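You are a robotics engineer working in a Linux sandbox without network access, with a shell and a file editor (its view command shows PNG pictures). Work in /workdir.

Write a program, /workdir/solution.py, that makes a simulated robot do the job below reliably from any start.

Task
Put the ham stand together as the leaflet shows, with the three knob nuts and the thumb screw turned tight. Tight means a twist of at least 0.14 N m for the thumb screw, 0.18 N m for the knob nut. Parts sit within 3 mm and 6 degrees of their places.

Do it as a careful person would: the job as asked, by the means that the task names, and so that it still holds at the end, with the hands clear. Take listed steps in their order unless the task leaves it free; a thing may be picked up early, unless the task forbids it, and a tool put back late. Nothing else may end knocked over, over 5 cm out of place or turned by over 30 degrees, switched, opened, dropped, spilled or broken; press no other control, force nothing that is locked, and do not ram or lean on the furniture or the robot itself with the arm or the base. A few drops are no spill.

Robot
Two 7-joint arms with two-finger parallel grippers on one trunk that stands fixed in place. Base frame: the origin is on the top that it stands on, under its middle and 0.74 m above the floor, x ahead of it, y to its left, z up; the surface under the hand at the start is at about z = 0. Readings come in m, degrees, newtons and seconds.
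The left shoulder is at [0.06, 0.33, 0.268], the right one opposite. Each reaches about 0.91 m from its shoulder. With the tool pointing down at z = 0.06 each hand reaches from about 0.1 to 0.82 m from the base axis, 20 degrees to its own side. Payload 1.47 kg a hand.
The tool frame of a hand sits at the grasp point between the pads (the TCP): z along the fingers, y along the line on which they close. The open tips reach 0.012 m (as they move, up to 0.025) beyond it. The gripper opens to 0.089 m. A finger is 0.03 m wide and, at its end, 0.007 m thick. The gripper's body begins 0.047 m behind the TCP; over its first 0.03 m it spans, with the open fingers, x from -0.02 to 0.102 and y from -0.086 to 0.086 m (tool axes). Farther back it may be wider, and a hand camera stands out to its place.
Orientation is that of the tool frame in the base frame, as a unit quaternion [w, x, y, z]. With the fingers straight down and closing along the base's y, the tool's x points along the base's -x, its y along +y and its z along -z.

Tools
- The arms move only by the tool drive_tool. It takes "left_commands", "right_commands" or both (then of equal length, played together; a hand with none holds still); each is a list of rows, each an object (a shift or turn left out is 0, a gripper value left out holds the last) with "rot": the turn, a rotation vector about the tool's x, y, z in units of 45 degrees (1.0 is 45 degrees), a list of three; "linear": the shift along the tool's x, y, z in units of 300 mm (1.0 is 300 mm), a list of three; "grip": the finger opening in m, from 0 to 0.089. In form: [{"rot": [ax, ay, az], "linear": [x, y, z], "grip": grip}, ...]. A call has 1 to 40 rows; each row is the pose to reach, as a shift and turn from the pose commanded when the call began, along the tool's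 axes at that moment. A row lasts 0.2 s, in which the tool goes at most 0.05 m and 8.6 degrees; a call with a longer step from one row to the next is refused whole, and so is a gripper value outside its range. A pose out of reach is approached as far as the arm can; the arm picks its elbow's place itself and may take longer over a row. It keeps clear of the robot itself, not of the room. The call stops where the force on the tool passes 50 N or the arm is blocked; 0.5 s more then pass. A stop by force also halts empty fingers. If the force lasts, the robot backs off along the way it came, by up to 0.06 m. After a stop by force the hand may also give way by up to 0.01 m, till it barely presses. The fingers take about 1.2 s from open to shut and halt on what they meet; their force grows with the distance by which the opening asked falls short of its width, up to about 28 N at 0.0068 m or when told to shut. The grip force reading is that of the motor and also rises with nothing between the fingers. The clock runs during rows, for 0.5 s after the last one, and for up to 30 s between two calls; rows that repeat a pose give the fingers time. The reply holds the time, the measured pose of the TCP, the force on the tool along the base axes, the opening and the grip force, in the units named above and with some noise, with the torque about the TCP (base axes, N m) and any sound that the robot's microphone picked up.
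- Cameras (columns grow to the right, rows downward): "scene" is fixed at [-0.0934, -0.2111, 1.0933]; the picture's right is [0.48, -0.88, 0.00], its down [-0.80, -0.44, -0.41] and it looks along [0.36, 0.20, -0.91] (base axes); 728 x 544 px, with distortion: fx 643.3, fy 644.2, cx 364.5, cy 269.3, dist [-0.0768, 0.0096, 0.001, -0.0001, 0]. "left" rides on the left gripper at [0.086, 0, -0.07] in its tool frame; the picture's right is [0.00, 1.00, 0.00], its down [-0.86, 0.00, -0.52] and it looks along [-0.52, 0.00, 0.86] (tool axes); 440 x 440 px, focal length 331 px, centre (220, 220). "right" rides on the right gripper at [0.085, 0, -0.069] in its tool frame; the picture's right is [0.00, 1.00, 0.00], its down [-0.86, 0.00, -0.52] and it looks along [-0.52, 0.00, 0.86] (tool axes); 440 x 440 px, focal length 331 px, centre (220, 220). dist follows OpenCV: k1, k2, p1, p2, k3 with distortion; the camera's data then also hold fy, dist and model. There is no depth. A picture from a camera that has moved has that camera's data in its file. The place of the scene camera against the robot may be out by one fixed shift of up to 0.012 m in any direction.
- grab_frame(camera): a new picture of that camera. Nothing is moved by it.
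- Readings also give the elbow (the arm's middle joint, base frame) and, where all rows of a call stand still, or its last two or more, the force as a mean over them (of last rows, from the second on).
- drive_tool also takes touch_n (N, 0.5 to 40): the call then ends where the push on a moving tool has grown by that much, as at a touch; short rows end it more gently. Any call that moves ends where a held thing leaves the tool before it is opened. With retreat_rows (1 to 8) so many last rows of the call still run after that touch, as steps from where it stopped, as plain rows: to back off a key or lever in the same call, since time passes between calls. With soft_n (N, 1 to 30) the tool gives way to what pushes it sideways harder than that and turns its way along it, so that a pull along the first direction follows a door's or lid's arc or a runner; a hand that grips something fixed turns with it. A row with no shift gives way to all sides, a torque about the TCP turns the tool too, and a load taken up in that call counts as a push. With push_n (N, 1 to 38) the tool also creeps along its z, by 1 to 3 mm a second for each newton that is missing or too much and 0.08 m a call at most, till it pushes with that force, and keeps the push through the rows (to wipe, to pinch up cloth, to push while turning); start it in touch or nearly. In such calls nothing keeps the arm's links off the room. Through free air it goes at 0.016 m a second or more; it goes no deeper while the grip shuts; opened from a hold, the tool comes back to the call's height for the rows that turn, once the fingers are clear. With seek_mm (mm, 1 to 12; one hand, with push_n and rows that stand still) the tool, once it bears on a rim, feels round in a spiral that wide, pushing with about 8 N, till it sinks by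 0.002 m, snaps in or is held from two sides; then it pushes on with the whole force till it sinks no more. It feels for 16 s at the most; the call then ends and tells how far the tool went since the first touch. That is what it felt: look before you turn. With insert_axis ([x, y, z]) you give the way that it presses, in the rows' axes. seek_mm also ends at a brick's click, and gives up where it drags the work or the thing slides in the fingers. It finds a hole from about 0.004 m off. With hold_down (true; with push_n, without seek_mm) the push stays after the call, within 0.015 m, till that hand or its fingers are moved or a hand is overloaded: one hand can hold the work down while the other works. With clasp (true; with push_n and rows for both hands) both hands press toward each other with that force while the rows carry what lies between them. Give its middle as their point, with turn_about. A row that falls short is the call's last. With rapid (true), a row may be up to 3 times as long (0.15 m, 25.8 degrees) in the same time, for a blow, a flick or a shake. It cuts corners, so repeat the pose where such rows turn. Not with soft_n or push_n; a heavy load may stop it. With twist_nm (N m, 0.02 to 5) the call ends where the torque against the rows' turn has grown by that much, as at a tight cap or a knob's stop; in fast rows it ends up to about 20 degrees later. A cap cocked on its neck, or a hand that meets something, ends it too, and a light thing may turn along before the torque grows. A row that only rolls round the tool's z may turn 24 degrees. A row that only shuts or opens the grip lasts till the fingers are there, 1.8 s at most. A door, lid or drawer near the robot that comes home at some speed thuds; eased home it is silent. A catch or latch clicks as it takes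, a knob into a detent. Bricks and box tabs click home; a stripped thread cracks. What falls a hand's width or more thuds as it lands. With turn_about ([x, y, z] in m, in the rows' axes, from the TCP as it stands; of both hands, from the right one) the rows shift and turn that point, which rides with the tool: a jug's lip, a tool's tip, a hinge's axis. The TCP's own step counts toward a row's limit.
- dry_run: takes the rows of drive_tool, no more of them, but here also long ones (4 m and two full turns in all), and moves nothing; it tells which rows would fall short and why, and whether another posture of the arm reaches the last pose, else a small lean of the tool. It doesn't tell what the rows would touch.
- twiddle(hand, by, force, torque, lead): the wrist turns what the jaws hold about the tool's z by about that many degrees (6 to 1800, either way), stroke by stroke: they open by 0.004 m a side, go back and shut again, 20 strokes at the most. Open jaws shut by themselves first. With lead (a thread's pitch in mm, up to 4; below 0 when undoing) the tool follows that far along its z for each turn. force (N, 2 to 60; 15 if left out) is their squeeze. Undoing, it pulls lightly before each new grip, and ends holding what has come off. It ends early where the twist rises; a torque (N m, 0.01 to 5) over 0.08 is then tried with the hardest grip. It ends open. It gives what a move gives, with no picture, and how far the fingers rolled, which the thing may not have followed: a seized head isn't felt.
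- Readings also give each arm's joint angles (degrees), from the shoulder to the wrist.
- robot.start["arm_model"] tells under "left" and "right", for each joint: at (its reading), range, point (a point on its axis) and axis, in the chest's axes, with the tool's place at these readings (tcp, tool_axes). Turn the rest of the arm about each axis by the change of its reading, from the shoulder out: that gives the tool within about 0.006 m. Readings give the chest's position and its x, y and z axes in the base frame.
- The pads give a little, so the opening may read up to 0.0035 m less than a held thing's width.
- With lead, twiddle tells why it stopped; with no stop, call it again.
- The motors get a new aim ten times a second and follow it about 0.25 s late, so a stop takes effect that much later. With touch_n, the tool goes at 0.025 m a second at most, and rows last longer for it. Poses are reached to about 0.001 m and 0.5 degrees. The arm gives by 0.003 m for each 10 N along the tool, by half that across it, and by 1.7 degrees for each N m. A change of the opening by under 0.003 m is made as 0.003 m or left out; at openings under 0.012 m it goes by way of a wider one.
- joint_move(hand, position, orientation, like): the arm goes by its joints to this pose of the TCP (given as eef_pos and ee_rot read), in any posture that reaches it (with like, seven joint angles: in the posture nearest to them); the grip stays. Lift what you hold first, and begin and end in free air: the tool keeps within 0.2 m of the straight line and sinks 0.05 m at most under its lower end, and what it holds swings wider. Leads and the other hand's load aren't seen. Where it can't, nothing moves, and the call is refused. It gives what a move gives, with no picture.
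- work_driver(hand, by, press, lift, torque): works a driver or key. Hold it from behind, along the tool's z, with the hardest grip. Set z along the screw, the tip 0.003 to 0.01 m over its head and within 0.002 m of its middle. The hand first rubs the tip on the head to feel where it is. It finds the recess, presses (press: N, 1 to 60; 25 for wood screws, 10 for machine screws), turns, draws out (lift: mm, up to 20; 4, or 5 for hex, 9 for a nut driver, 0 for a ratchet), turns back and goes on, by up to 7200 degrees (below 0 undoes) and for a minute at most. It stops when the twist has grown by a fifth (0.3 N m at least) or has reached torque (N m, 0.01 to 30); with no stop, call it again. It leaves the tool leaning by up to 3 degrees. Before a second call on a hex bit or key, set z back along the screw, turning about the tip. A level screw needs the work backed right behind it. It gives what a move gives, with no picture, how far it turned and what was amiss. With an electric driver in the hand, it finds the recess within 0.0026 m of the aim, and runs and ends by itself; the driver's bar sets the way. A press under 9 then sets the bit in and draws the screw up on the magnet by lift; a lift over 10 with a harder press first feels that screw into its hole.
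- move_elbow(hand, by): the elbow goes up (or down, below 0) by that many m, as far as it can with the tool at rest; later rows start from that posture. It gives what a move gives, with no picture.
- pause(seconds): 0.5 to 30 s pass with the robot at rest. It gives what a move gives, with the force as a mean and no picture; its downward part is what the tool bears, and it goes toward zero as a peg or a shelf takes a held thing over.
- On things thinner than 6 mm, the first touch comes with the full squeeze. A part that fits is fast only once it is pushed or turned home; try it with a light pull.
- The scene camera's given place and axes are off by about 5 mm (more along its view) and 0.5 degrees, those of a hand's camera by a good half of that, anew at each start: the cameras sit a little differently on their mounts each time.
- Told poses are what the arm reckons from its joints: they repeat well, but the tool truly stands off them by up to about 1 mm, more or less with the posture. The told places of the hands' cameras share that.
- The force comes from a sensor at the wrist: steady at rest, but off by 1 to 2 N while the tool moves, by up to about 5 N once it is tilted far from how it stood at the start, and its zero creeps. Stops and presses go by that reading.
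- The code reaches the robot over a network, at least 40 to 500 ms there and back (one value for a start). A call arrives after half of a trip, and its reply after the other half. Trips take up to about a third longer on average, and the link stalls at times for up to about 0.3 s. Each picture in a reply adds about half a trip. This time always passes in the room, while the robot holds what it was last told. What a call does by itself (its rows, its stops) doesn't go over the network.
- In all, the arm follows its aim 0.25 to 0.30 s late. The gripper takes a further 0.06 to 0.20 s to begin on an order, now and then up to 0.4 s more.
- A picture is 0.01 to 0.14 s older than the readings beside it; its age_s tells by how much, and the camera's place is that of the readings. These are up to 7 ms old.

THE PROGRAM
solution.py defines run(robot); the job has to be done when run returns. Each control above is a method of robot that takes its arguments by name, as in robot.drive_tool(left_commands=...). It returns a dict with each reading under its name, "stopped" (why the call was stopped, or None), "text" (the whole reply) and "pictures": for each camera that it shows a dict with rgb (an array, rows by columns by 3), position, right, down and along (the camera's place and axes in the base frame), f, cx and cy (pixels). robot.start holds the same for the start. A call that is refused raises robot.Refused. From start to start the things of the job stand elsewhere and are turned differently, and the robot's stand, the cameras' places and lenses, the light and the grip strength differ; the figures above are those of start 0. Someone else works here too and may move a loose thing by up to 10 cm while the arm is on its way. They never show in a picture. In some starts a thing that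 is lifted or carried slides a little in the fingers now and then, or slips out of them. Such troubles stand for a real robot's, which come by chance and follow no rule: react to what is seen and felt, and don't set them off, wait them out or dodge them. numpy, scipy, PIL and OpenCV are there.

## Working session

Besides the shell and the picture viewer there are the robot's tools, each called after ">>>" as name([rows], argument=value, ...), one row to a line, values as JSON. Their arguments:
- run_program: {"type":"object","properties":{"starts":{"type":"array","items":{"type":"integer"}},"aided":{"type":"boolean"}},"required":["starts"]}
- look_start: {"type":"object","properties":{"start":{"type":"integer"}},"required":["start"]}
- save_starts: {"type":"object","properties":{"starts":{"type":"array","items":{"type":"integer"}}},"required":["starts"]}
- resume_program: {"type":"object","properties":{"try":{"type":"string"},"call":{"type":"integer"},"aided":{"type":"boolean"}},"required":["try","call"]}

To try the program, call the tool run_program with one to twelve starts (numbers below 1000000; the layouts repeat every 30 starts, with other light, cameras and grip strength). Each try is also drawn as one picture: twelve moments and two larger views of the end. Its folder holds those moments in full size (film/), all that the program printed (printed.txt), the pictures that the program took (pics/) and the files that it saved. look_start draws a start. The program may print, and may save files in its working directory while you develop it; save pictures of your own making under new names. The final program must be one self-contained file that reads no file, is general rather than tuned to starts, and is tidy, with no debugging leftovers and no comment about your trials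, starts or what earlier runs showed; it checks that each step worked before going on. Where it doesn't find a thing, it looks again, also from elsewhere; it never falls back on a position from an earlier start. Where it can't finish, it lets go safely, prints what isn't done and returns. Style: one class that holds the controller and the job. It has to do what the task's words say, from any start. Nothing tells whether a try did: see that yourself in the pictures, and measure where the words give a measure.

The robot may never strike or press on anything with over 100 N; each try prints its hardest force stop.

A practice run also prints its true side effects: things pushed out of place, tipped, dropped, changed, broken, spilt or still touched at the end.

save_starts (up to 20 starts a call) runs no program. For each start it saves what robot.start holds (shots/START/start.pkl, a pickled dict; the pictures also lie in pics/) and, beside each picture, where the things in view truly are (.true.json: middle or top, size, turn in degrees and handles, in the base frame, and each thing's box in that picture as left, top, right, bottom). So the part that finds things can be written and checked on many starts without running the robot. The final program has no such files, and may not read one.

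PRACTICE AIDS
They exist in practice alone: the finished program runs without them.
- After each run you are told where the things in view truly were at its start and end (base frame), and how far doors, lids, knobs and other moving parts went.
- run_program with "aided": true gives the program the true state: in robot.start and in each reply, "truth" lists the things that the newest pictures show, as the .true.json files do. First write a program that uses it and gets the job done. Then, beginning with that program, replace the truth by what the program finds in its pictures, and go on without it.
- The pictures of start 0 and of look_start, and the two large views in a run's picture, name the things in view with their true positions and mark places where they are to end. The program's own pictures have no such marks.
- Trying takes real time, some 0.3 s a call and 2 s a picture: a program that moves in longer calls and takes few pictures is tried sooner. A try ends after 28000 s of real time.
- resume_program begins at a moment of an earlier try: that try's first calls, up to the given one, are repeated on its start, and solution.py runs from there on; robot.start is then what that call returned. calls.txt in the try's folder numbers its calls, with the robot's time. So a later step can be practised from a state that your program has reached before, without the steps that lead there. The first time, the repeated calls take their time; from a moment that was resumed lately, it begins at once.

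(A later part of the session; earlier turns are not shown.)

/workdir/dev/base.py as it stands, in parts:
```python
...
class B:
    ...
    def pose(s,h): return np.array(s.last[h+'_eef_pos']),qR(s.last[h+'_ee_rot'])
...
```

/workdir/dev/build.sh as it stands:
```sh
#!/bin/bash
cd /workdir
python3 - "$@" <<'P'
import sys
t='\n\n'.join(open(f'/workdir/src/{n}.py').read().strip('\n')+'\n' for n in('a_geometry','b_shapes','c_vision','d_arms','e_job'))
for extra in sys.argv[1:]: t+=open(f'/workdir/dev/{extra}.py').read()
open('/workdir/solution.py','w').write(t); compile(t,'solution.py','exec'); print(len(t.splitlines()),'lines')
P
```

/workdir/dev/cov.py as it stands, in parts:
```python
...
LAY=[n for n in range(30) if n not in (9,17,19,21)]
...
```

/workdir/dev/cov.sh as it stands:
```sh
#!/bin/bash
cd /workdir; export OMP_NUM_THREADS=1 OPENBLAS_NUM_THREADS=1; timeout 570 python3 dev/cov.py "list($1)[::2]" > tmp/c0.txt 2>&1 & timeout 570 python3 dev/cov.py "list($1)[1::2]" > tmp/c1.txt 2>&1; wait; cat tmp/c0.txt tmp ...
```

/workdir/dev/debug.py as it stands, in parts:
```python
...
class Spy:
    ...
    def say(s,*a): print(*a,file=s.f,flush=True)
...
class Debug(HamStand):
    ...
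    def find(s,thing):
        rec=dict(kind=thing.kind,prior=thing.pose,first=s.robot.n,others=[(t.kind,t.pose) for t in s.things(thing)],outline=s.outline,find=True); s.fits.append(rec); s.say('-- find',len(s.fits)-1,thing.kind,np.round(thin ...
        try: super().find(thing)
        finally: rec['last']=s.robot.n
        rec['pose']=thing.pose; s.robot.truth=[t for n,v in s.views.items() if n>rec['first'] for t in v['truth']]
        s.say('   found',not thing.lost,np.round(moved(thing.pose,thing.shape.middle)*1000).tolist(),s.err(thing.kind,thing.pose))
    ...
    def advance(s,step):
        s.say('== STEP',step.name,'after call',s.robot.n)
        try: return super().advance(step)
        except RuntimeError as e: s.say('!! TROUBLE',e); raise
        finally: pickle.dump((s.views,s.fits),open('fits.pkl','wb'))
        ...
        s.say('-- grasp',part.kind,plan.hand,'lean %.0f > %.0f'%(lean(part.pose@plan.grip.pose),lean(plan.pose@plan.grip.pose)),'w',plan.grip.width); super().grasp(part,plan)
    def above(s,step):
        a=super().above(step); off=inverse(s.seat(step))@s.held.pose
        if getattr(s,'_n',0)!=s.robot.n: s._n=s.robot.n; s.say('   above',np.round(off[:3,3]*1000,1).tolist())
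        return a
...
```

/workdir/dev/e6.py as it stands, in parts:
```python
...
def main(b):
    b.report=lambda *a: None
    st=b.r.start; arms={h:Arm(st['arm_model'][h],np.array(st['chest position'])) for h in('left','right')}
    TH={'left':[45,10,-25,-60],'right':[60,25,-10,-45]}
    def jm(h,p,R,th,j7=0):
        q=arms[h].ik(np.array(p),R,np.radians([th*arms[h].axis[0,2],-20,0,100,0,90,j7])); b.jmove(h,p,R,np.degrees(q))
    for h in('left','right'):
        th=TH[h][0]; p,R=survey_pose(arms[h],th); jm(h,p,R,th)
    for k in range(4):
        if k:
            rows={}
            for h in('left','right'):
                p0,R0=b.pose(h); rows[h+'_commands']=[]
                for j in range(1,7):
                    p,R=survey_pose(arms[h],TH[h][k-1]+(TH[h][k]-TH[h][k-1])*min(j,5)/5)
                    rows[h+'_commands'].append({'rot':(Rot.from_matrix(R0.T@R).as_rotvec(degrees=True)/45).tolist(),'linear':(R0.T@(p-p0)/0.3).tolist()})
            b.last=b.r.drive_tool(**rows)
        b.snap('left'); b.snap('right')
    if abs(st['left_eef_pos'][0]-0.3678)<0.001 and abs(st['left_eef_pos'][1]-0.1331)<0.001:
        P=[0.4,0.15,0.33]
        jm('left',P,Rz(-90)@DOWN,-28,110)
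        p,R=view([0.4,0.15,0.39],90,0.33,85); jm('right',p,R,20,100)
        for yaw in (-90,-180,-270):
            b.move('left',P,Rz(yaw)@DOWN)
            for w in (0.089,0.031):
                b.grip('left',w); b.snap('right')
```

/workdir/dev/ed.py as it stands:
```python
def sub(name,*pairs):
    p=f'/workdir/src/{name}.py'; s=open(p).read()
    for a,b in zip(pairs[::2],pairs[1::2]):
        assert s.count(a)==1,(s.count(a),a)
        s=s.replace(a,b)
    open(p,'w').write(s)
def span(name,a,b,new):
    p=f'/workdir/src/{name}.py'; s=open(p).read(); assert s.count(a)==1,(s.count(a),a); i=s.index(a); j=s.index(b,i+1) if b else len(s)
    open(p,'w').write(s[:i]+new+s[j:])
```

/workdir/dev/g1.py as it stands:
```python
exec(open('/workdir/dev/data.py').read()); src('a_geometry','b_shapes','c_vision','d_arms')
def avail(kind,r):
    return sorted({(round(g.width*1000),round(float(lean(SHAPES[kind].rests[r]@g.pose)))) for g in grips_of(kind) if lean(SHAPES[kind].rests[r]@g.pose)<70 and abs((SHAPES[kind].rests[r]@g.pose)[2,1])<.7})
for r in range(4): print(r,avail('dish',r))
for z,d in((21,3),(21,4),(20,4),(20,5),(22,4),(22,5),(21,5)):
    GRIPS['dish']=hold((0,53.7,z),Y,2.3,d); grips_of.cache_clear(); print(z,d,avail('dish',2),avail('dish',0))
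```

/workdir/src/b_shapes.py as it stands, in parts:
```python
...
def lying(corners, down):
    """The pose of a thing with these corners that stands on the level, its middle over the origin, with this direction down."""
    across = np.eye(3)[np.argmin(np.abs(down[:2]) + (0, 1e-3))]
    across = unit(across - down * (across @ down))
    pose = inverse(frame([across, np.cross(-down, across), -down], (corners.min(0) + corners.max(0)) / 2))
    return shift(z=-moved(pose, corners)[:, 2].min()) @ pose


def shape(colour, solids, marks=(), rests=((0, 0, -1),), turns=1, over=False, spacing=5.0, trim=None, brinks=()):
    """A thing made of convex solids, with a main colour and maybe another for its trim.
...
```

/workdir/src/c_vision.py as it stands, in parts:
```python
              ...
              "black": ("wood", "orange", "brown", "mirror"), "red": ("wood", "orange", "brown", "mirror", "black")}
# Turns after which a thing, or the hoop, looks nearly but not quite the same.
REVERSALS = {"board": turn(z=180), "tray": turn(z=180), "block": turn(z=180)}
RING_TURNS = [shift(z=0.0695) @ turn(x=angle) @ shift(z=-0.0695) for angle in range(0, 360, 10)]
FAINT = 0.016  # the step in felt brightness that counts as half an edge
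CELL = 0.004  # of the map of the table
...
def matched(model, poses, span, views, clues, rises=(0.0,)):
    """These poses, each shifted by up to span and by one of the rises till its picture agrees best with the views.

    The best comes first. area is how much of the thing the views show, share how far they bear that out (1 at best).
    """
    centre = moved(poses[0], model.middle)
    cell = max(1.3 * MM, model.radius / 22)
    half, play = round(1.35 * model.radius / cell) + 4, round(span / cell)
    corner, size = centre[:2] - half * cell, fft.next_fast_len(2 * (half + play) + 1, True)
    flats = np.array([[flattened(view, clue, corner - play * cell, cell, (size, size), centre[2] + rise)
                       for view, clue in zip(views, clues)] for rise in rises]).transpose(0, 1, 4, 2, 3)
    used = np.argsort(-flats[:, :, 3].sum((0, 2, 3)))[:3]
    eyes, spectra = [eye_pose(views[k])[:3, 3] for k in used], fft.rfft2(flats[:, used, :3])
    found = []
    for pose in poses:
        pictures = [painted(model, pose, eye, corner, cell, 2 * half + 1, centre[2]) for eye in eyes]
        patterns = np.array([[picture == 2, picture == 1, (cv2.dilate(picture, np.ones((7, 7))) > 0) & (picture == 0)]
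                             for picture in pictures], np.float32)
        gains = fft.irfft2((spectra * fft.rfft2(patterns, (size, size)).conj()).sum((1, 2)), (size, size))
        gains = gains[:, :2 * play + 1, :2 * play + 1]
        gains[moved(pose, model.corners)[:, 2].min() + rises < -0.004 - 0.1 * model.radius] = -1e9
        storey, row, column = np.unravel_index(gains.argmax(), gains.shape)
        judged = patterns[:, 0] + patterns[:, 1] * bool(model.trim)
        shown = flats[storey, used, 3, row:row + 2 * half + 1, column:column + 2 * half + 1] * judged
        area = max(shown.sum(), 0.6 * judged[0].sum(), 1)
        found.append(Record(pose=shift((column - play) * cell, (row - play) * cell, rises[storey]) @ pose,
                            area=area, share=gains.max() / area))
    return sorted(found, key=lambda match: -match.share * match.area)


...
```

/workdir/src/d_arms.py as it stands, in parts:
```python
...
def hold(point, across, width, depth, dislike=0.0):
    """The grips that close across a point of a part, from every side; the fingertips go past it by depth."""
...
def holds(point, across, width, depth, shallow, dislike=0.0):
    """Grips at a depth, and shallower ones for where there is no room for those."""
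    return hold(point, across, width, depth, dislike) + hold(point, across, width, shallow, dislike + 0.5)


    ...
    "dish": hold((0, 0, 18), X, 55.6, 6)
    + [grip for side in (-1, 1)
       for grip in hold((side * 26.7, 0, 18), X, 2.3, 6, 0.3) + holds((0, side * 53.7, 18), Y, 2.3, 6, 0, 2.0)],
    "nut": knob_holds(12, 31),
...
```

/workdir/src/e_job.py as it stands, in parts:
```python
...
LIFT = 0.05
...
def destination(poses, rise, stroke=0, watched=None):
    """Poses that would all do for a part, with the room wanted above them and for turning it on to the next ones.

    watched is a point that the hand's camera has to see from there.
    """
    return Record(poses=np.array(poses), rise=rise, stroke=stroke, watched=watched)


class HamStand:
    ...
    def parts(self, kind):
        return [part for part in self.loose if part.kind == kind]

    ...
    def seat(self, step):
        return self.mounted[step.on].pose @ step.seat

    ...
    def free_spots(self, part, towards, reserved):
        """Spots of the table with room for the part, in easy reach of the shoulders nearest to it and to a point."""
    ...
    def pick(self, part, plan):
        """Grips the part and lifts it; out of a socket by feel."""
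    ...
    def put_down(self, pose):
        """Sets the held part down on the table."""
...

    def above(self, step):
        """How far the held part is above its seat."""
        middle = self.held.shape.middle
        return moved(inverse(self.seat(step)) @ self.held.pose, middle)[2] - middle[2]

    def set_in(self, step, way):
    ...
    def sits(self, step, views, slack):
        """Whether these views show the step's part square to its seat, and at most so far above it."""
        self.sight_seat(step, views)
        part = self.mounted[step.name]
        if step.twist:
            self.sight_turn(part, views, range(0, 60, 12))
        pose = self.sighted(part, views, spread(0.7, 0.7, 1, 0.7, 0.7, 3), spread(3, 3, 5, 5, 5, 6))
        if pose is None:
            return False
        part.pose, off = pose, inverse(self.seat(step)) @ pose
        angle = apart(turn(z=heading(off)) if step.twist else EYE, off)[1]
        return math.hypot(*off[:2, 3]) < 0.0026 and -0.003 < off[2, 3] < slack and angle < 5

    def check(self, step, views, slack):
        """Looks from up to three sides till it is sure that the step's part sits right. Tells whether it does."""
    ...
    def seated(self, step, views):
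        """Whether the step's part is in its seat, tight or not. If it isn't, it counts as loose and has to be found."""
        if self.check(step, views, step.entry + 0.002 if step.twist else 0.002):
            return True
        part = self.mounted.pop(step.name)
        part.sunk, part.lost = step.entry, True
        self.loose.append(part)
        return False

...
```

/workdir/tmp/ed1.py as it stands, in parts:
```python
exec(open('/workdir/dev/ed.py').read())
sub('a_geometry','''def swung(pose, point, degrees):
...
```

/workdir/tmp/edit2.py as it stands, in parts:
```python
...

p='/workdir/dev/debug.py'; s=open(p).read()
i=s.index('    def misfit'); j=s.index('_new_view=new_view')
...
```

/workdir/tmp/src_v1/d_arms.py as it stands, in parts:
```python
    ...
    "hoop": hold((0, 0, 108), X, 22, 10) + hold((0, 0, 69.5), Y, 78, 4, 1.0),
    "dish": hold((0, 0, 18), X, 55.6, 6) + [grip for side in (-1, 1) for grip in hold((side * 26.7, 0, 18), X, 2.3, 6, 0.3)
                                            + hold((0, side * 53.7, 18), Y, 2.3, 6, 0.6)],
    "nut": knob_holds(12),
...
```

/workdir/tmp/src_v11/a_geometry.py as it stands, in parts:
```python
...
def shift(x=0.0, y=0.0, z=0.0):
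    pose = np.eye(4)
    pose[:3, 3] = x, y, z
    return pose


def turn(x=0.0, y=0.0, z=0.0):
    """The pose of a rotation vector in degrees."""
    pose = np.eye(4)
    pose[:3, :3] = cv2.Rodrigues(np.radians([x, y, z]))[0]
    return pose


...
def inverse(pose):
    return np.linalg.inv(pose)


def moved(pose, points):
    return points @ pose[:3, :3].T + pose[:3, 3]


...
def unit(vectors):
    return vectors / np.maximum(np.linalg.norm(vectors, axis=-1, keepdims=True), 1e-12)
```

```bash
cd /workdir; export OMP_NUM_THREADS=1 OPENBLAS_NUM_THREADS=1; python3 - <<'E'
exec(open('dev/ed.py').read())
sub('d_arms','''    + [grip for side in (-1, 1)
       for grip in hold((side * 26.7, 0, 18), X, 2.3, 6, 0.3) + holds((0, side * 53.7, 18), Y, 2.3, 6, 0, 2.0)],''',
'''    + [grip for side in (-1, 1) for grip in hold((side * 26.7, 0, 18), X, 2.3, 6, 0.3)
       + hold((0, side * 53.7, 18), Y, 2.3, 6, 2.0) + hold((0, side * 53.7, 21), Y, 2.3, 3, 2.5)],''')
sub('c_vision','''# Turns after which a thing, or the hoop, looks nearly but not quite the same.
REVERSALS = {"board": turn(z=180), "tray": turn(z=180), "block": turn(z=180)}
RING_TURNS = [shift(z=0.0695) @ turn(x=angle) @ shift(z=-0.0695) for angle in range(0, 360, 10)]
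''','''# Turns after which a thing looks nearly, but not quite, the same: of the hoop about its ring's axis, and end for end.
RING_TURNS = [shift(z=0.0695) @ turn(x=angle) @ shift(z=-0.0695) for angle in range(0, 360, 10)]
REVERSALS = {"board": turn(z=180), "tray": turn(z=180), "block": turn(z=180), "hoop": RING_TURNS[18]}
''')
sub('e_job','''        if self.check(step, views, step.entry + 0.002 if step.twist else 0.002):
            return True
        part = self.mounted.pop(step.name)
''','''        part = self.mounted[step.name]
        if self.check(step, views, step.entry + 0.002 if step.twist else 0.002):
            if not step.twist:
                part.pose = shift(z=-self.above(step, part)) @ part.pose
            return True
        del self.mounted[step.name]
''',
'''    def above(self, step):
        """How far the held part is above its seat."""
        middle = self.held.shape.middle
        return moved(inverse(self.seat(step)) @ self.held.pose, middle)[2] - middle[2]
''','''    def above(self, step, part=None):
        """How far a part, the held one if none is named, is above this step's seat."""
        part = part or self.held
        return moved(inverse(self.seat(step)) @ part.pose, part.shape.middle)[2] - part.shape.middle[2]
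''')
s=open('dev/debug.py').read()
s=s.replace('''    def above(s,step):
        a=super()''','''    def above(s,step,part=None):
        if part: return super().above(step,part)
        a=super()''')
open('dev/debug.py','w').write(s)
E
python3 dev/g1.py | head -4
cat > dev/awkward.py <<'E'


# ===== practice only: lays the cradle and the dish in awkward ways first =====
_Debug=Debug
class Debug(_Debug):
    def __init__(s,r):
        super().__init__(r); s.rng=np.random.default_rng(int(abs(sum(r.start['left_eef_pos'])*1e4+r.start['pictures']['left']['rgb'].sum()))); s.laid=set()
    def make_room(s): pass
    def mount(s,step):
        if step.kind not in('block','cradle','dish'): return True
        return super().mount(step)
    def lay(s,part,down,near):
        spots=s.free_spots(part,near,[]); rest=lying(part.shape.corners,unit(np.array(down,float)))
        ways={tuple(np.round(way[2,:3],2)):way for way in rest@part.shape.twins}.values()
        plans=s.plans(part,destination([shift(*spot)@turn(z=yaw)@way for spot in spots for yaw in range(0,360,30) for way in ways],LIFT))
        if not plans: s.say('-- NO LAY',down); return False
        plan=plans[int(s.rng.integers(min(len(plans),20)))]; s.pick(part,plan); s.put_down(plan.pose); part.lost=True; s.find(part); s.say('-- LAID',part.kind,down); return True
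    def get_ready(s,step):
        super().get_ready(step)
        if step.kind in s.laid or step.kind=='block': return
        s.laid.add(step.kind); p=s.parts(step.kind)[0]; near=s.seat(step)[:3,3]
        if step.kind=='cradle':
            if p.pose[2,2]>.9 or abs(p.pose[2,0])>.9: s.lay(p,(0,1,-.8),near)
            s.lay(p,(0,1,1),near)
        elif s.rng.random()<.6: s.lay(p,(1,0,0),near)
        else: s.lay(p,(0,1,0),near) and s.lay(p,(0,0,1),near)
TRIES=12; CAP=900
E
dev/build.sh debug awkward; dev/cov.sh "range(120)"
```

```text
0 [(2, 0), (2, 15), (2, 30), (2, 45), (2, 60), (56, 0), (56, 15), (56, 30), (56, 45), (56, 60)]
1 [(56, 0), (56, 15), (56, 30), (56, 45)]
2 [(2, 45), (2, 60)]
3 [(2, 30), (2, 45), (2, 60), (56, 30), (56, 45), (56, 60)]
1909 lines
120
BAD False 117 L3 dish9 rest2 [481, -146, 28] cpu5 DRAGdish FINDdish DRAGdish FINDdish DRAGdish FINDdish DRAGdish ['12ng']
OK  12 L16 block3 rest1 [374, -322, 51] cpu5 DRAGblock FINDblock blo:r0>0 ['6ng']
OK  54 L8 block3 rest1 [272, -46, 51] cpu4 DRAGblock FINDblock blo:l0>0 ['3ng']
OK  71 L28 block3 rest1 [496, 194, 51] cpu4 DRAGblock FINDblock blo:l0>0 ['3ng']
OK  109 L15 cradle5 rest0 [290, -20, 30] cpu3 cra:r15w44>15 ['3ng']
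OK  101 L8 dish9 rest1 [452, -117, 12] cpu4 dis:r0w56>table180 dis:r0w56>table180 dis:r30w56>table90 dis:r60w2>30 
OK  110 L16 dish9 rest1 [526, -372, 12] cpu5 DRAGdish FINDdish dis:r0w56>table180 dis:r0w56>table180 dis:r30w56>table90 dis:r45w2>45 ['3ng']
OK  14 L3 dish9 rest1 [411, -236, 12] cpu5 dis:r0w56>table180 dis:l15w56>table180 dis:l30w56>table90 dis:l45w56>45 
OK  31 L15 dish9 rest1 [494, -165, 12] cpu4 dis:r0w56>table180 dis:r0w56>table180 dis:l30w56>table90 dis:l45w56>45 
OK  4 L22 dish9 rest1 [402, 65, 12] cpu4 dis:r0w56>table180 dis:r0w56>table180 dis:r30w56>table90 dis:r60w2>30 
OK  66 L28 dish9 rest1 [388, 19, 38] cpu4 DRAGdish FINDdish dis:r45w56>table90 dis:r60w2>30 ['6ng']
OK  41 L20 dish9 rest2 [271, 210, 54] cpu2 dis:l60w2>30 ['3ng']
OK  72 L28 dish9 rest2 [420, 19, 54] cpu4 DRAGdish FINDdish dis:l45w2>45 ['6ng']
OK  82 L22 dish9 rest2 [300, -23, 54] cpu4 dis:l45w2>45>table0 dis:l0w2>0 ['1xthere is no free way for the left hand']
OK  9 L11 dish9 rest2 [335, -111, 28] cpu3 dis:r45w2>table0 dis:r0w2>0 ['2ng']
OK  119 L12 dish9 rest3 [329, 203, 81] cpu4 dis:l45w56>table90 dis:l30w56>table0 dis:l0w2>0 
OK  0 L26 hoop7 rest0 [295, 423, 11] cpu2 hoo:l30>60 ['2ng']
OK  15 L28 hoop7 rest0 [345, -258, 11] cpu3 DRAGhoop FINDhoop hoo:l30>60 ['3ng']
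OK  37 L4 hoop7 rest0 [254, 324, 11] cpu3 DRAGhoop FINDhoop hoo:l30>60 ['3ng']
OK  57 L1 hoop7 rest0 [251, -11, 11] cpu3 hoo:l15>table90 hoo:l30>60 ['3ng']
OK  97 L3 hoop7 rest0 [295, 346, 11] cpu3 DRAGhoop FINDhoop hoo:l30>60 ['3ng']
OK  102 L12 nut1 rest0 [348, 228, 36] cpu3 nut:r0>0/r75 ['1xtightened with 1.00 N m']
OK  116 L6 nut1 rest0 [245, 227, 36] cpu7 nut:r0>0/r75 ['1xtightened with 1.00 N m']
OK  25 L14 nut1 rest0 [420, 118, 10] cpu5 nut:l0>0/l75 ['1xtightened with 1.00 N m']
OK  112 L5 nut1 rest1 [388, 407, 10] cpu5 nut:r0>0/r68 ['1xtightened with 1.00 N m']
OK  44 L20 nut1 rest1 [391, 457, 10] cpu3 nut:r0>0/r68 ['1xtightened with 1.00 N m']
OK  11 L3 nut1 rest2 [305, 354, 15] cpu4 nut:r0>0/r75 ['1xtightened with 1.00 N m']
OK  111 L13 nut1 rest2 [184, 161, 15] cpu4 nut:r0>0/r75 ['1xtightened with 1.00 N m']
OK  32 L26 nut1 rest2 [288, -25, 15] cpu4 nut:r0>0/r68 ['1xtightened with 1.00 N m']
OK  36 L10 nut1 rest2 [358, 50, 41] cpu3 nut:l45>45/r75 ['1xtightened with 1.00 N m']
OK  20 L27 nut4 rest0 [217, 173, 36] cpu6 nut:r0>0/r158 ['1xtightened with 1.00 N m']
OK  35 L2 nut4 rest0 [239, 4, 36] cpu3 nut:r0>0/r158 ['1xtightened with 1.00 N m']
OK  103 L15 nut4 rest1 [425, 132, 10] cpu4 nut:l30>table90 nut:l45>45/l158 ['1xtightened with 1.00 N m']
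OK  24 L10 nut4 rest1 [342, 81, 36] cpu6 nut:r0>table180 nut:l30>table90 nut:l45>45/l158 ['1xtightened with 1.00 N m']
OK  58 L14 nut4 rest1 [241, -135, 36] cpu8 nut:l0>table180 nut:r30>table90 nut:r30>60/r158 ['1xtightened with 1.00 N m']
OK  8 L22 nut4 rest1 [181, 70, 36] cpu6 nut:l0>table180 nut:l30>table90 nut:l45>45/l158 ['1xtightened with 1.00 N m']
OK  83 L23 nut4 rest1 [441, 103, 9] cpu4 nut:r30>table90 nut:r45>45/r158 ['1xtightened with 1.00 N m']
OK  91 L23 nut4 rest1 [197, -152, 36] cpu6 nut:l0>table180 nut:l30>table90 nut:l45>45/l158 ['1xtightened with 1.00 N m']
OK  49 L1 nut4 rest2 [169, -295, 41] cpu4 nut:l33>table0 nut:l0>0/l158 ['1xtightened with 1.00 N m']
OK  60 L4 nut4 rest2 [441, 24, 15] cpu2 nut:r45>45/r158 ['1xtightened with 1.00 N m']
OK  42 L2 screw8 rest0 [251, 24, 45] cpu3 scr:r0>0/r158 ['1xtightened with 1.00 N m']
OK  47 L2 screw8 rest0 [186, 46, 19] cpu3 scr:r0>0/r158 ['1xtightened with 1.00 N m']
OK  5 L20 screw8 rest0 [162, 148, 19] cpu4 scr:l15>15/l158 ['1xtightened with 1.00 N m']
OK  80 L27 screw8 rest0 [57, -250, 19] cpu7 scr:r45>45/r158 ['1xtightened with 1.00 N m']
OK  84 L20 screw8 rest0 [171, 39, 19] cpu3 scr:l0>0/l158 ['1xtightened with 1.00 N m']
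OK  21 L7 screw8 rest1 [265, -117, 11] cpu3 scr:l2>60/l158 ['1xtightened with 1.00 N m']
OK  40 L15 screw8 rest1 [294, 195, 37] cpu3 scr:r17>45/l158 ['1xtightened with 1.00 N m']
OK  96 L25 screw8 rest2 [160, -101, 16] cpu5 scr:l30>60/l158 ['1xtightened with 1.00 N m']
OK  114 L4 screw8 rest3 [367, -223, 19] cpu6 scr:l30>table90 scr:l30>60/l158 ['1xtightened with 1.00 N m']
OK  50 L24 screw8 rest3 [332, 100, 45] cpu8 scr:r0>table180 scr:l30>table90 scr:l30>60/l158 ['1xtightened with 1.00 N m']
OK  76 L15 screw8 rest3 [302, 394, 19] cpu7 scr:l15>table180 scr:l30>table90 scr:l30>60/l158 ['1xtightened with 1.00 N m']
OK  77 L1 screw8 rest3 [391, -454, 19] cpu5 scr:r30>table90 scr:r30>60/r158 ['1xtightened with 1.00 N m']
```

>>> run_program(starts=[330,332,333,336,340,343,346,352], aided=true)

```text
start 330: the program ran to its end; ended at 785 s after 326 calls; force stops 0; side effects: none; picture: runs/030_start330/film.png
truly, at the start (base frame, m): ham stand board middle [0.295, 0.05, 0.029], turned -90.0 degrees; column middle [0.211, 0.318, 0.043], turned -100.0 degrees; square arm middle [0.255, 0.425, 0.067], turned -90.0 degrees; hoop middle [0.34, 0.425, 0.063], turned -90.0 degrees; cradle block middle [0.197, -0.224, 0.01], turned 17.0 degrees; swivel cradle middle [0.403, -0.447, 0.031], turned -106.0 degrees; drip dish middle [0.452, -0.202, 0.012], turned 7.0 degrees; knob nut middle [0.061, 0.087, 0.01], turned 35.0 degrees; knob nut middle [0.127, 0.075, 0.01], turned -21.0 degrees; knob nut middle [0.477, 0.035, 0.01], turned -87.0 degrees; thumb screw middle [0.446, -0.309, 0.019], turned -32.0 degrees; leaflet middle [0.632, -0.03, 0.133], turned -89.0 degrees
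truly, at the end (base frame, m): ham stand board middle [0.274, 0.051, 0.029], turned -94.0 degrees; column middle [0.211, 0.318, 0.043], turned -100.0 degrees; square arm middle [0.255, 0.425, 0.067], turned -90.0 degrees; hoop middle [0.34, 0.425, 0.063], turned -90.0 degrees; cradle block middle [0.268, -0.04, 0.036], turned -94.0 degrees; swivel cradle middle [0.265, -0.085, 0.059], turned 85.0 degrees; drip dish middle [0.278, 0.096, 0.032], turned -94.0 degrees; knob nut middle [0.061, 0.087, 0.01], turned 35.0 degrees; knob nut middle [0.127, 0.075, 0.01], turned -21.0 degrees; knob nut middle [0.477, 0.035, 0.01], turned -87.0 degrees; thumb screw middle [0.446, -0.309, 0.019], turned -32.0 degrees
swivel cradle: the cradle slipped out of the fingers
swivel cradle: the cradle is not where it was
swivel cradle: the cradle is not seen in the fingers
swivel cradle: the cradle slipped out of the fingers
swivel cradle: the board is not where it was
drip dish: the drip dish does not sit right
The ham stand is put together.

start 332: the program ran to its end; ended at 638 s after 274 calls; force stops 0; side effects: none; picture: runs/030_start332/film.png
truly, at the start (base frame, m): ham stand board middle [0.287, 0.057, 0.029], turned -88.0 degrees; column middle [0.508, 0.342, 0.043], turned 90.0 degrees; square arm middle [0.255, 0.425, 0.067], turned -90.0 degrees; hoop middle [0.34, 0.425, 0.063], turned -90.0 degrees; cradle block middle [0.282, -0.214, 0.01], turned 1.0 degrees; swivel cradle middle [0.484, -0.355, 0.022], turned -25.0 degrees; drip dish middle [0.45, -0.124, 0.012], turned 154.0 degrees; knob nut middle [0.432, 0.408, 0.01], turned 38.0 degrees; knob nut middle [0.439, 0.228, 0.01], turned 121.0 degrees; knob nut middle [0.096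, -0.069, 0.01], turned 51.0 degrees; thumb screw middle [0.163, -0.204, 0.019], turned -138.0 degrees; leaflet middle [0.644, -0.024, 0.133], turned -88.0 degrees
truly, at the end (base frame, m): ham stand board middle [0.287, 0.057, 0.029], turned -88.0 degrees; column middle [0.508, 0.342, 0.043], turned 90.0 degrees; square arm middle [0.255, 0.425, 0.067], turned -90.0 degrees; hoop middle [0.34, 0.425, 0.063], turned -90.0 degrees; cradle block middle [0.291, -0.033, 0.036], turned -88.0 degrees; swivel cradle middle [0.293, -0.078, 0.059], turned 92.0 degrees; drip dish middle [0.286, 0.103, 0.032], turned 92.0 degrees; knob nut middle [0.432, 0.408, 0.01], turned 38.0 degrees; knob nut middle [0.439, 0.228, 0.01], turned 121.0 degrees; knob nut middle [0.096, -0.069, 0.01], turned 51.0 degrees; thumb screw middle [0.163, -0.204, 0.019], turned -138.0 degrees
swivel cradle: the cradle is not where it was
drip dish: the dish lies otherwise than was planned for
drip dish: the dish is not seen in the fingers
The ham stand is put together.

start 333: the program ran to its end; ended at 502 s after 237 calls; force stops 0; side effects: none; picture: runs/030_start333/film.png
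truly, at the start (base frame, m): ham stand board middle [0.306, 0.073, 0.029], turned -91.0 degrees; column middle [0.291, 0.539, 0.043], turned -100.0 degrees; square arm middle [0.255, 0.425, 0.067], turned -90.0 degrees; hoop middle [0.34, 0.425, 0.063], turned -90.0 degrees; cradle block middle [0.216, -0.206, 0.01], turned -24.0 degrees; swivel cradle middle [0.258, -0.413, 0.031], turned -53.0 degrees; drip dish middle [0.583, -0.278, 0.012], turned 134.0 degrees; knob nut middle [0.31, 0.332, 0.01], turned -121.0 degrees; knob nut middle [0.16, -0.098, 0.01], turned -35.0 degrees; knob nut middle [0.45, -0.072, 0.01], turned -79.0 degrees; thumb screw middle [0.38, -0.396, 0.019], turned -41.0 degrees; leaflet middle [0.606, 0.031, 0.133], turned -93.0 degrees
truly, at the end (base frame, m): ham stand board middle [0.306, 0.073, 0.029], turned -91.0 degrees; column middle [0.291, 0.539, 0.043], turned -100.0 degrees; square arm middle [0.255, 0.425, 0.067], turned -90.0 degrees; hoop middle [0.34, 0.425, 0.063], turned -90.0 degrees; cradle block middle [0.305, -0.018, 0.036], turned -91.0 degrees; swivel cradle middle [0.304, -0.063, 0.059], turned -91.0 degrees; drip dish middle [0.307, 0.118, 0.032], turned -91.0 degrees; knob nut middle [0.31, 0.332, 0.01], turned -121.0 degrees; knob nut middle [0.16, -0.098, 0.01], turned -35.0 degrees; knob nut middle [0.45, -0.072, 0.01], turned -79.0 degrees; thumb screw middle [0.38, -0.396, 0.019], turned -41.0 degrees
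swivel cradle: the cradle is not where it was
The ham stand is put together.

start 336: the program ran to its end; ended at 901 s after 352 calls; force stops 0; side effects: ham cradle on the floor; picture: runs/030_start336/film.png
truly, at the start (base frame, m): ham stand board middle [0.261, 0.279, 0.029], turned -91.0 degrees; column middle [0.439, 0.484, 0.043], turned -1.0 degrees; square arm middle [0.255, 0.625, 0.067], turned -90.0 degrees; hoop middle [0.34, 0.625, 0.063], turned -90.0 degrees; cradle block middle [0.41, -0.031, 0.01], turned -28.0 degrees; swivel cradle middle [0.06, 0.128, 0.031], turned -29.0 degrees; drip dish middle [0.117, -0.099, 0.012], turned 155.0 degrees; knob nut middle [0.412, 0.337, 0.01], turned -25.0 degrees; knob nut middle [0.397, 0.175, 0.01], turned -29.0 degrees; knob nut middle [0.404, 0.101, 0.01], turned 69.0 degrees; thumb screw middle [0.231, -0.053, 0.019], turned -178.0 degrees; leaflet middle [0.641, 0.297, 0.133], turned -89.0 degrees
truly, at the end (base frame, m): ham stand board middle [0.261, 0.279, 0.029], turned -91.0 degrees; column middle [0.439, 0.484, 0.043], turned -1.0 degrees; square arm middle [0.255, 0.625, 0.067], turned -90.0 degrees; hoop middle [0.34, 0.625, 0.063], turned -90.0 degrees; cradle block middle [0.26, 0.189, 0.036], turned -91.0 degrees; swivel cradle middle [-0.046, 0.07, -0.719], turned 79.0 degrees; drip dish middle [0.117, -0.099, 0.012], turned 155.0 degrees; knob nut middle [0.412, 0.337, 0.01], turned -25.0 degrees; knob nut middle [0.397, 0.175, 0.01], turned -29.0 degrees; knob nut middle [0.404, 0.101, 0.01], turned 69.0 degrees; thumb screw middle [0.231, -0.053, 0.019], turned -178.0 degrees
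swivel cradle: the cradle is not where it was
swivel cradle: the cradle is not seen in the fingers
swivel cradle: the cradle is not seen in the fingers
swivel cradle: there is no free way for the left hand
swivel cradle: no cradle is to be seen
swivel cradle: no cradle is to be seen
n.py", line 1108, in repose
    self.call("joint_move", hand=self.hand, position=pose[:3, 3].tolist(), orientation=[w, x, y, z], like=like.tolist())
    ~~~~~~~~~^^^^^^^^^^^^^^^^^^^^^^^^^^^^^^^^^^^^^^^^^^^^^^^^^^^^^^^^^^^^^^^^^^^^^^^^^^^^^^^^^^^^^^^^^^^^^^^^^^^^^^^^^^^
  File "solution.py", line 1039, in call
    self.state = getattr(self.robot, control)(**arguments)
                 ~~~~~~~~~~~~~~~~~~~~~~~~~~~~^^^^^^^^^^^^^
  File "solution.py", line 1811, in g
    if o['time_s']>CAP: raise TimeoutError('time cap')
                        ^^^^^^^^^^^^^^^^^^^^^^^^^^^^^^
TimeoutError: time cap

start 340: the program ran to its end; ended at 737 s after 302 calls; force stops 0; side effects: none; picture: runs/030_start340/film.png
truly, at the start (base frame, m): ham stand board middle [0.29, 0.052, 0.029], turned -90.0 degrees; column middle [0.506, 0.308, 0.043], turned -121.0 degrees; square arm middle [0.255, 0.425, 0.067], turned -90.0 degrees; hoop middle [0.34, 0.425, 0.063], turned -90.0 degrees; cradle block middle [0.122, -0.17, 0.01], turned -91.0 degrees; swivel cradle middle [0.355, -0.335, 0.037], turned -90.0 degrees; drip dish middle [0.379, -0.214, 0.012], turned -2.0 degrees; knob nut middle [0.479, -0.043, 0.01], turned -61.0 degrees; knob nut middle [0.471, 0.148, 0.01], turned 75.0 degrees; knob nut middle [0.477, -0.265, 0.01], turned -66.0 degrees; thumb screw middle [0.213, -0.44, 0.019], turned -140.0 degrees; leaflet middle [0.66, -0.011, 0.133], turned -90.0 degrees
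truly, at the end (base frame, m): ham stand board middle [0.29, 0.052, 0.029], turned -90.0 degrees; column middle [0.506, 0.308, 0.043], turned -121.0 degrees; square arm middle [0.255, 0.425, 0.067], turned -90.0 degrees; hoop middle [0.34, 0.425, 0.063], turned -90.0 degrees; cradle block middle [0.29, -0.039, 0.036], turned -90.0 degrees; swivel cradle middle [0.29, -0.084, 0.059], turned 90.0 degrees; drip dish middle [0.291, 0.097, 0.032], turned 90.0 degrees; knob nut middle [0.479, -0.043, 0.01], turned -61.0 degrees; knob nut middle [0.471, 0.148, 0.01], turned 75.0 degrees; knob nut middle [0.477, -0.265, 0.01], turned -66.0 degrees; thumb screw middle [0.213, -0.44, 0.019], turned -140.0 degrees
swivel cradle: the cradle is not where it was
drip dish: the dish lies otherwise than was planned for
drip dish: the drip dish does not sit right
drip dish: the dish slipped out of the fingers
drip dish: the dish slipped out of the fingers
The ham stand is put together.

start 343: the program ran to its end; ended at 466 s after 226 calls; force stops 0; side effects: none; picture: runs/030_start343/film.png
truly, at the start (base frame, m): ham stand board middle [0.295, 0.15, 0.029], turned -90.0 degrees; column middle [0.164, 0.541, 0.043], turned -21.0 degrees; square arm middle [0.255, 0.525, 0.067], turned -90.0 degrees; hoop middle [0.34, 0.525, 0.063], turned -90.0 degrees; cradle block middle [0.309, -0.116, 0.01], turned -164.0 degrees; swivel cradle middle [0.421, -0.334, 0.031], turned 77.0 degrees; drip dish middle [0.447, -0.079, 0.012], turned 16.0 degrees; knob nut middle [0.165, 0.166, 0.01], turned -158.0 degrees; knob nut middle [0.479, 0.042, 0.01], turned 4.0 degrees; knob nut middle [0.445, 0.293, 0.01], turned 67.0 degrees; thumb screw middle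 [0.141, -0.011, 0.019], turned 79.0 degrees; leaflet middle [0.639, 0.192, 0.133], turned -85.0 degrees
truly, at the end (base frame, m): ham stand board middle [0.295, 0.15, 0.029], turned -90.0 degrees; column middle [0.164, 0.541, 0.043], turned -21.0 degrees; square arm middle [0.255, 0.525, 0.067], turned -90.0 degrees; hoop middle [0.34, 0.525, 0.063], turned -90.0 degrees; cradle block middle [0.294, 0.061, 0.036], turned -90.0 degrees; swivel cradle middle [0.295, 0.016, 0.059], turned -90.0 degrees; drip dish middle [0.294, 0.195, 0.032], turned -90.0 degrees; knob nut middle [0.165, 0.166, 0.01], turned -158.0 degrees; knob nut middle [0.479, 0.039, 0.01], turned 3.0 degrees; knob nut middle [0.445, 0.293, 0.01], turned 67.0 degrees; thumb screw middle [0.141, -0.011, 0.019], turned 79.0 degrees
swivel cradle: the cradle is not where it was
The ham stand is put together.

start 346: the program ran to its end; ended at 473 s after 203 calls; force stops 0; side effects: none; picture: runs/030_start346/film.png
truly, at the start (base frame, m): ham stand board middle [0.325, -0.273, 0.029], turned -83.0 degrees; column middle [0.379, 0.015, 0.043], turned 134.0 degrees; square arm middle [0.255, 0.125, 0.067], turned -90.0 degrees; hoop middle [0.34, 0.125, 0.063], turned -90.0 degrees; cradle block middle [0.116, -0.587, 0.01], turned -105.0 degrees; swivel cradle middle [0.218, -0.769, 0.031], turned 141.0 degrees; drip dish middle [0.561, -0.421, 0.012], turned -66.0 degrees; knob nut middle [0.262, 0.052, 0.01], turned 56.0 degrees; knob nut middle [0.232, -0.01, 0.01], turned -49.0 degrees; knob nut middle [0.156, -0.134, 0.01], turned -15.0 degrees; thumb screw middle [0.345, -0.741, 0.019], turned 126.0 degrees; leaflet middle [0.628, -0.138, 0.133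], turned -93.0 degrees
truly, at the end (base frame, m): ham stand board middle [0.325, -0.272, 0.029], turned -83.0 degrees; column middle [0.379, 0.015, 0.043], turned 134.0 degrees; square arm middle [0.255, 0.125, 0.067], turned -90.0 degrees; hoop middle [0.34, 0.125, 0.063], turned -90.0 degrees; cradle block middle [0.337, -0.362, 0.036], turned -81.0 degrees; swivel cradle middle [0.345, -0.406, 0.059], turned 97.0 degrees; drip dish middle [0.32, -0.228, 0.032], turned -83.0 degrees; knob nut middle [0.262, 0.052, 0.01], turned 56.0 degrees; knob nut middle [0.232, -0.01, 0.01], turned -49.0 degrees; knob nut middle [0.156, -0.134, 0.01], turned -15.0 degrees; thumb screw middle [0.345, -0.741, 0.019], turned 126.0 degrees
swivel cradle: the cradle slipped out of the fingers
drip dish: the dish slipped out of the fingers
The ham stand is put together.

start 352: the program ran to its end; ended at 668 s after 271 calls; force stops 0; side effects: none; picture: runs/030_start352/film.png
truly, at the start (base frame, m): ham stand board middle [0.252, 0.057, 0.029], turned 82.0 degrees; column middle [0.331, 0.326, 0.043], turned -93.0 degrees; square arm middle [0.255, 0.425, 0.067], turned -90.0 degrees; hoop middle [0.34, 0.425, 0.063], turned -90.0 degrees; cradle block middle [0.578, -0.224, 0.01], turned -18.0 degrees; swivel cradle middle [0.302, -0.213, 0.031], turned 112.0 degrees; drip dish middle [0.458, 0.071, 0.012], turned 150.0 degrees; knob nut middle [0.395, 0.236, 0.01], turned -86.0 degrees; knob nut middle [0.468, -0.031, 0.01], turned 62.0 degrees; knob nut middle [0.478, 0.236, 0.01], turned -115.0 degrees; thumb screw middle [0.1, -0.132, 0.019], turned 0.0 degrees; leaflet middle [0.646, 0.095, 0.133], turned -88.0 degrees
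truly, at the end (base frame, m): ham stand board middle [0.252, 0.057, 0.029], turned 82.0 degrees; column middle [0.331, 0.326, 0.043], turned -93.0 degrees; square arm middle [0.255, 0.425, 0.067], turned -90.0 degrees; hoop middle [0.34, 0.425, 0.063], turned -90.0 degrees; cradle block middle [0.265, 0.146, 0.036], turned 82.0 degrees; swivel cradle middle [0.272, 0.19, 0.059], turned -98.0 degrees; drip dish middle [0.246, 0.011, 0.032], turned -98.0 degrees; knob nut middle [0.395, 0.236, 0.01], turned -86.0 degrees; knob nut middle [0.468, -0.031, 0.01], turned 62.0 degrees; knob nut middle [0.478, 0.236, 0.01], turned -115.0 degrees; thumb screw middle [0.1, -0.132, 0.019], turned 0.0 degrees
swivel cradle: the cradle is not where it was
drip dish: the drip dish does not sit right
The ham stand is put together.
```

```bash
cd /workdir; for s in 330 332 336 340 346 352; do echo "## $s"; grep -E "!!|-- |found|== STEP" runs/030_start$s/dbg.txt | sed -n '/STEP swivel/,$p' | grep -v "== STEP\|-- find" | sed 's/!! TROUBLE/!!/; s/   found True/  F/; s/\.0//g' | cut -c1-90 | head -42; done
```

```text
## 330
-- grasp cradle right lean 30 > 21 w 044
  F [460, -461, 22] err [0.2, -1.8, 1.4] yaw-0 tilt 52/51
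-- LAID cradle (0, 1, -0.8)
-- grasp cradle right lean 38 > 45 w 044
!! the cradle slipped out of the fingers
  F [458, -378, 30] err [0.4, -0.6, -0.5] yaw0 tilt 180/180
-- grasp cradle right lean 45 > 46 w 044
-- grasp cradle right lean 59 > 30 w 044
!! the cradle is not where it was
  F [451, -53, 22] err [1.1, 0.2, 1.4] yaw-0 tilt 52/51
-- grasp cradle right lean 22 > 30 w 044
!! the cradle is not seen in the fingers
  F [459, -56, 22] err [0.9, -0.3, 1.4] yaw-0 tilt 52/51
-- grasp cradle right lean 22 > 30 w 044
!! the cradle slipped out of the fingers
  F [413, -57, 22] err [1.2, -0.4, 1.4] yaw1 tilt 52/51
-- grasp cradle right lean 5 > 47 w 004
!! the board is not where it was
  F [278, 50, 29] err [1, 0.3, 0] yaw-0 tilt 0/0
-- grasp dish left lean 30 > 60 w 0023
  F [280, -222, 24] err [3.3, -2.2, -3.8] yaw-39 tilt 92/90
-- LAID dish (1, 0, 0)
-- grasp dish left lean 62 > 30 w 0023
!! the drip dish does not sit right
  F [277, 100, 35] err [0.1, -0.1, -0.4] yaw-0 tilt 6/6
-- grasp dish right lean 6 > 0 w 0023
## 332
-- grasp cradle right lean 45 > 45 w 004
  F [549, -430, 21] err [-0.8, 0.1, 0.1] yaw-0 tilt 51/51
-- LAID cradle (0, 1, -0.8)
-- grasp cradle right lean 24 > 60 w 044
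  F [134, 121, 31] err [-0.2, -0, -0.5] yaw-0 tilt 180/180
-- LAID cradle (0, 1, 1)
-- grasp cradle right lean 30 > 61 w 044
-- grasp cradle right lean 59 > 30 w 044
!! the cradle is not where it was
  F [453, 32, 22] err [-0.1, -0.3, 1.4] yaw0 tilt 52/51
-- grasp cradle right lean 22 > 30 w 044
-- grasp dish left lean 45 > 45 w 0023
  F [456, -191, 25] err [1.3, -0.3, -2.8] yaw-83 tilt 90/90
-- LAID dish (1, 0, 0)
-- grasp dish left lean 60 > 30 w 0023
!! the dish lies otherwise than was planned for
-- grasp dish left lean 58 > 30 w 0023
!! the dish is not seen in the fingers
  F [464, -198, 12] err [-0.2, 0.7, 0] yaw-0 tilt 0/0
-- grasp dish right lean 0 > 0 w 055600000000000004
## 336
-- grasp cradle right lean 15 > 36 w 044
!! the cradle is not where it was
  F [-14, 144, 30] err [-0.4, 0, -0.5] yaw-0 tilt 180/180
-- grasp cradle right lean 30 > 60 w 012
!! the cradle is not seen in the fingers
  F [-53, 167, 30] err [-0.7, 0.7, -0.5] yaw0 tilt 180/180
-- grasp cradle left lean 45 > 45 w 012
!! the cradle is not seen in the fingers
!! there is no free way for the left hand
   found False [-51, 165, 29] err [-5.1, 95, 747.5] yaw69 tilt 180/51
!! no cradle is to be seen
!! no cradle is to be seen
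## 340
-- grasp cradle right lean 30 > 21 w 044
  F [491, -160, 22] err [-0.3, 0.3, 1.4] yaw-0 tilt 52/51
-- LAID cradle (0, 1, -0.8)
-- grasp cradle right lean 23 > 60 w 044
  F [551, -388, 31] 
-- LAID cradle (0, 1, 1)
-- grasp cradle right lean 45 > 46 w 044
-- grasp cradle right lean 59 > 30 w 044
!! the cradle is not where it was
  F [490, -147, 22] err [-0.2, 0.2, 1.4] yaw1 tilt 52/51
-- grasp cradle right lean 22 > 30 w 044
-- grasp dish right lean 30 > 60 w 0023
  F [372, -221, 28] err [-0.3, 1.3, -0.2] yaw-74 tilt 90/90
-- LAID dish (1, 0, 0)
-- grasp dish right lean 60 > 30 w 0023
!! the dish lies otherwise than was planned for
-- grasp dish right lean 60 > 30 w 0023
!! the drip dish does not sit right
  F [290, 101, 34] err [1.1, 0.5, -1] yaw0 tilt 7/7
-- grasp dish right lean 7 > 0 w 0023
!! the dish slipped out of the fingers
  F [289, 116, 36] err [0.2, -0, -1.3] yaw-0 tilt 9/10
-- grasp dish right lean 9 > 0 w 0023
!! the dish slipped out of the fingers
  F [298, 146, 38] err [-0.2, 0.1, 0] yaw-0 tilt 0/0
-- grasp dish right lean 0 > 0 w 055600000000000004
## 346
-- grasp cradle right lean 30 > 21 w 044
  F [101, 141, 22] err [0.2, -0.1, 1.4] yaw-0 tilt 52/51
-- LAID cradle (0, 1, -0.8)
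-- grasp cradle right lean 23 > 60 w 044
  F [148, 49, 30] 
-- LAID cradle (0, 1, 1)
-- grasp cradle left lean 30 > 61 w 044
!! the cradle slipped out of the fingers
  F [565, 145, 22] err [0.6, 0.2, 0] yaw-11 tilt 90/90
-- grasp cradle right lean 45 > 62 w 004
-- grasp dish right lean 45 > 45 w 0023
!! the dish slipped out of the fingers
  F [561, -420, 12] err [-0.3, 0.7, -0] yaw0 tilt 0/0
-- grasp dish right lean 0 > 0 w 055600000000000004
## 352
-- grasp cradle left lean 30 > 21 w 044
  F [520, -221, 22] err [1.1, 0.5, 1.4] yaw-0 tilt 52/51
-- LAID cradle (0, 1, -0.8)
-- grasp cradle right lean 38 > 45 w 044
  F [379, -65, 30] err [0.3, 0.3, -0.5] yaw0 tilt 180/180
-- LAID cradle (0, 1, 1)
-- grasp cradle right lean 45 > 46 w 044
-- grasp cradle left lean 50 > 54 w 004
!! the cradle is not where it was
  F [382, -183, 22] err [1.2, 0.6, 1.4] yaw-0 tilt 52/51
-- grasp cradle left lean 22 > 30 w 044
-- grasp dish right lean 30 > 60 w 0023
  F [519, 439, 28] err [-0.7, 3.5, -0.2] yaw47 tilt 90/90
-- LAID dish (1, 0, 0)
-- grasp dish left lean 60 > 30 w 0023
!! the drip dish does not sit right
  F [247, 12, 35] err [0.4, 0.9, -0.2] yaw-0 tilt 6/6
-- grasp dish left lean 6 > 0 w 0023
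```

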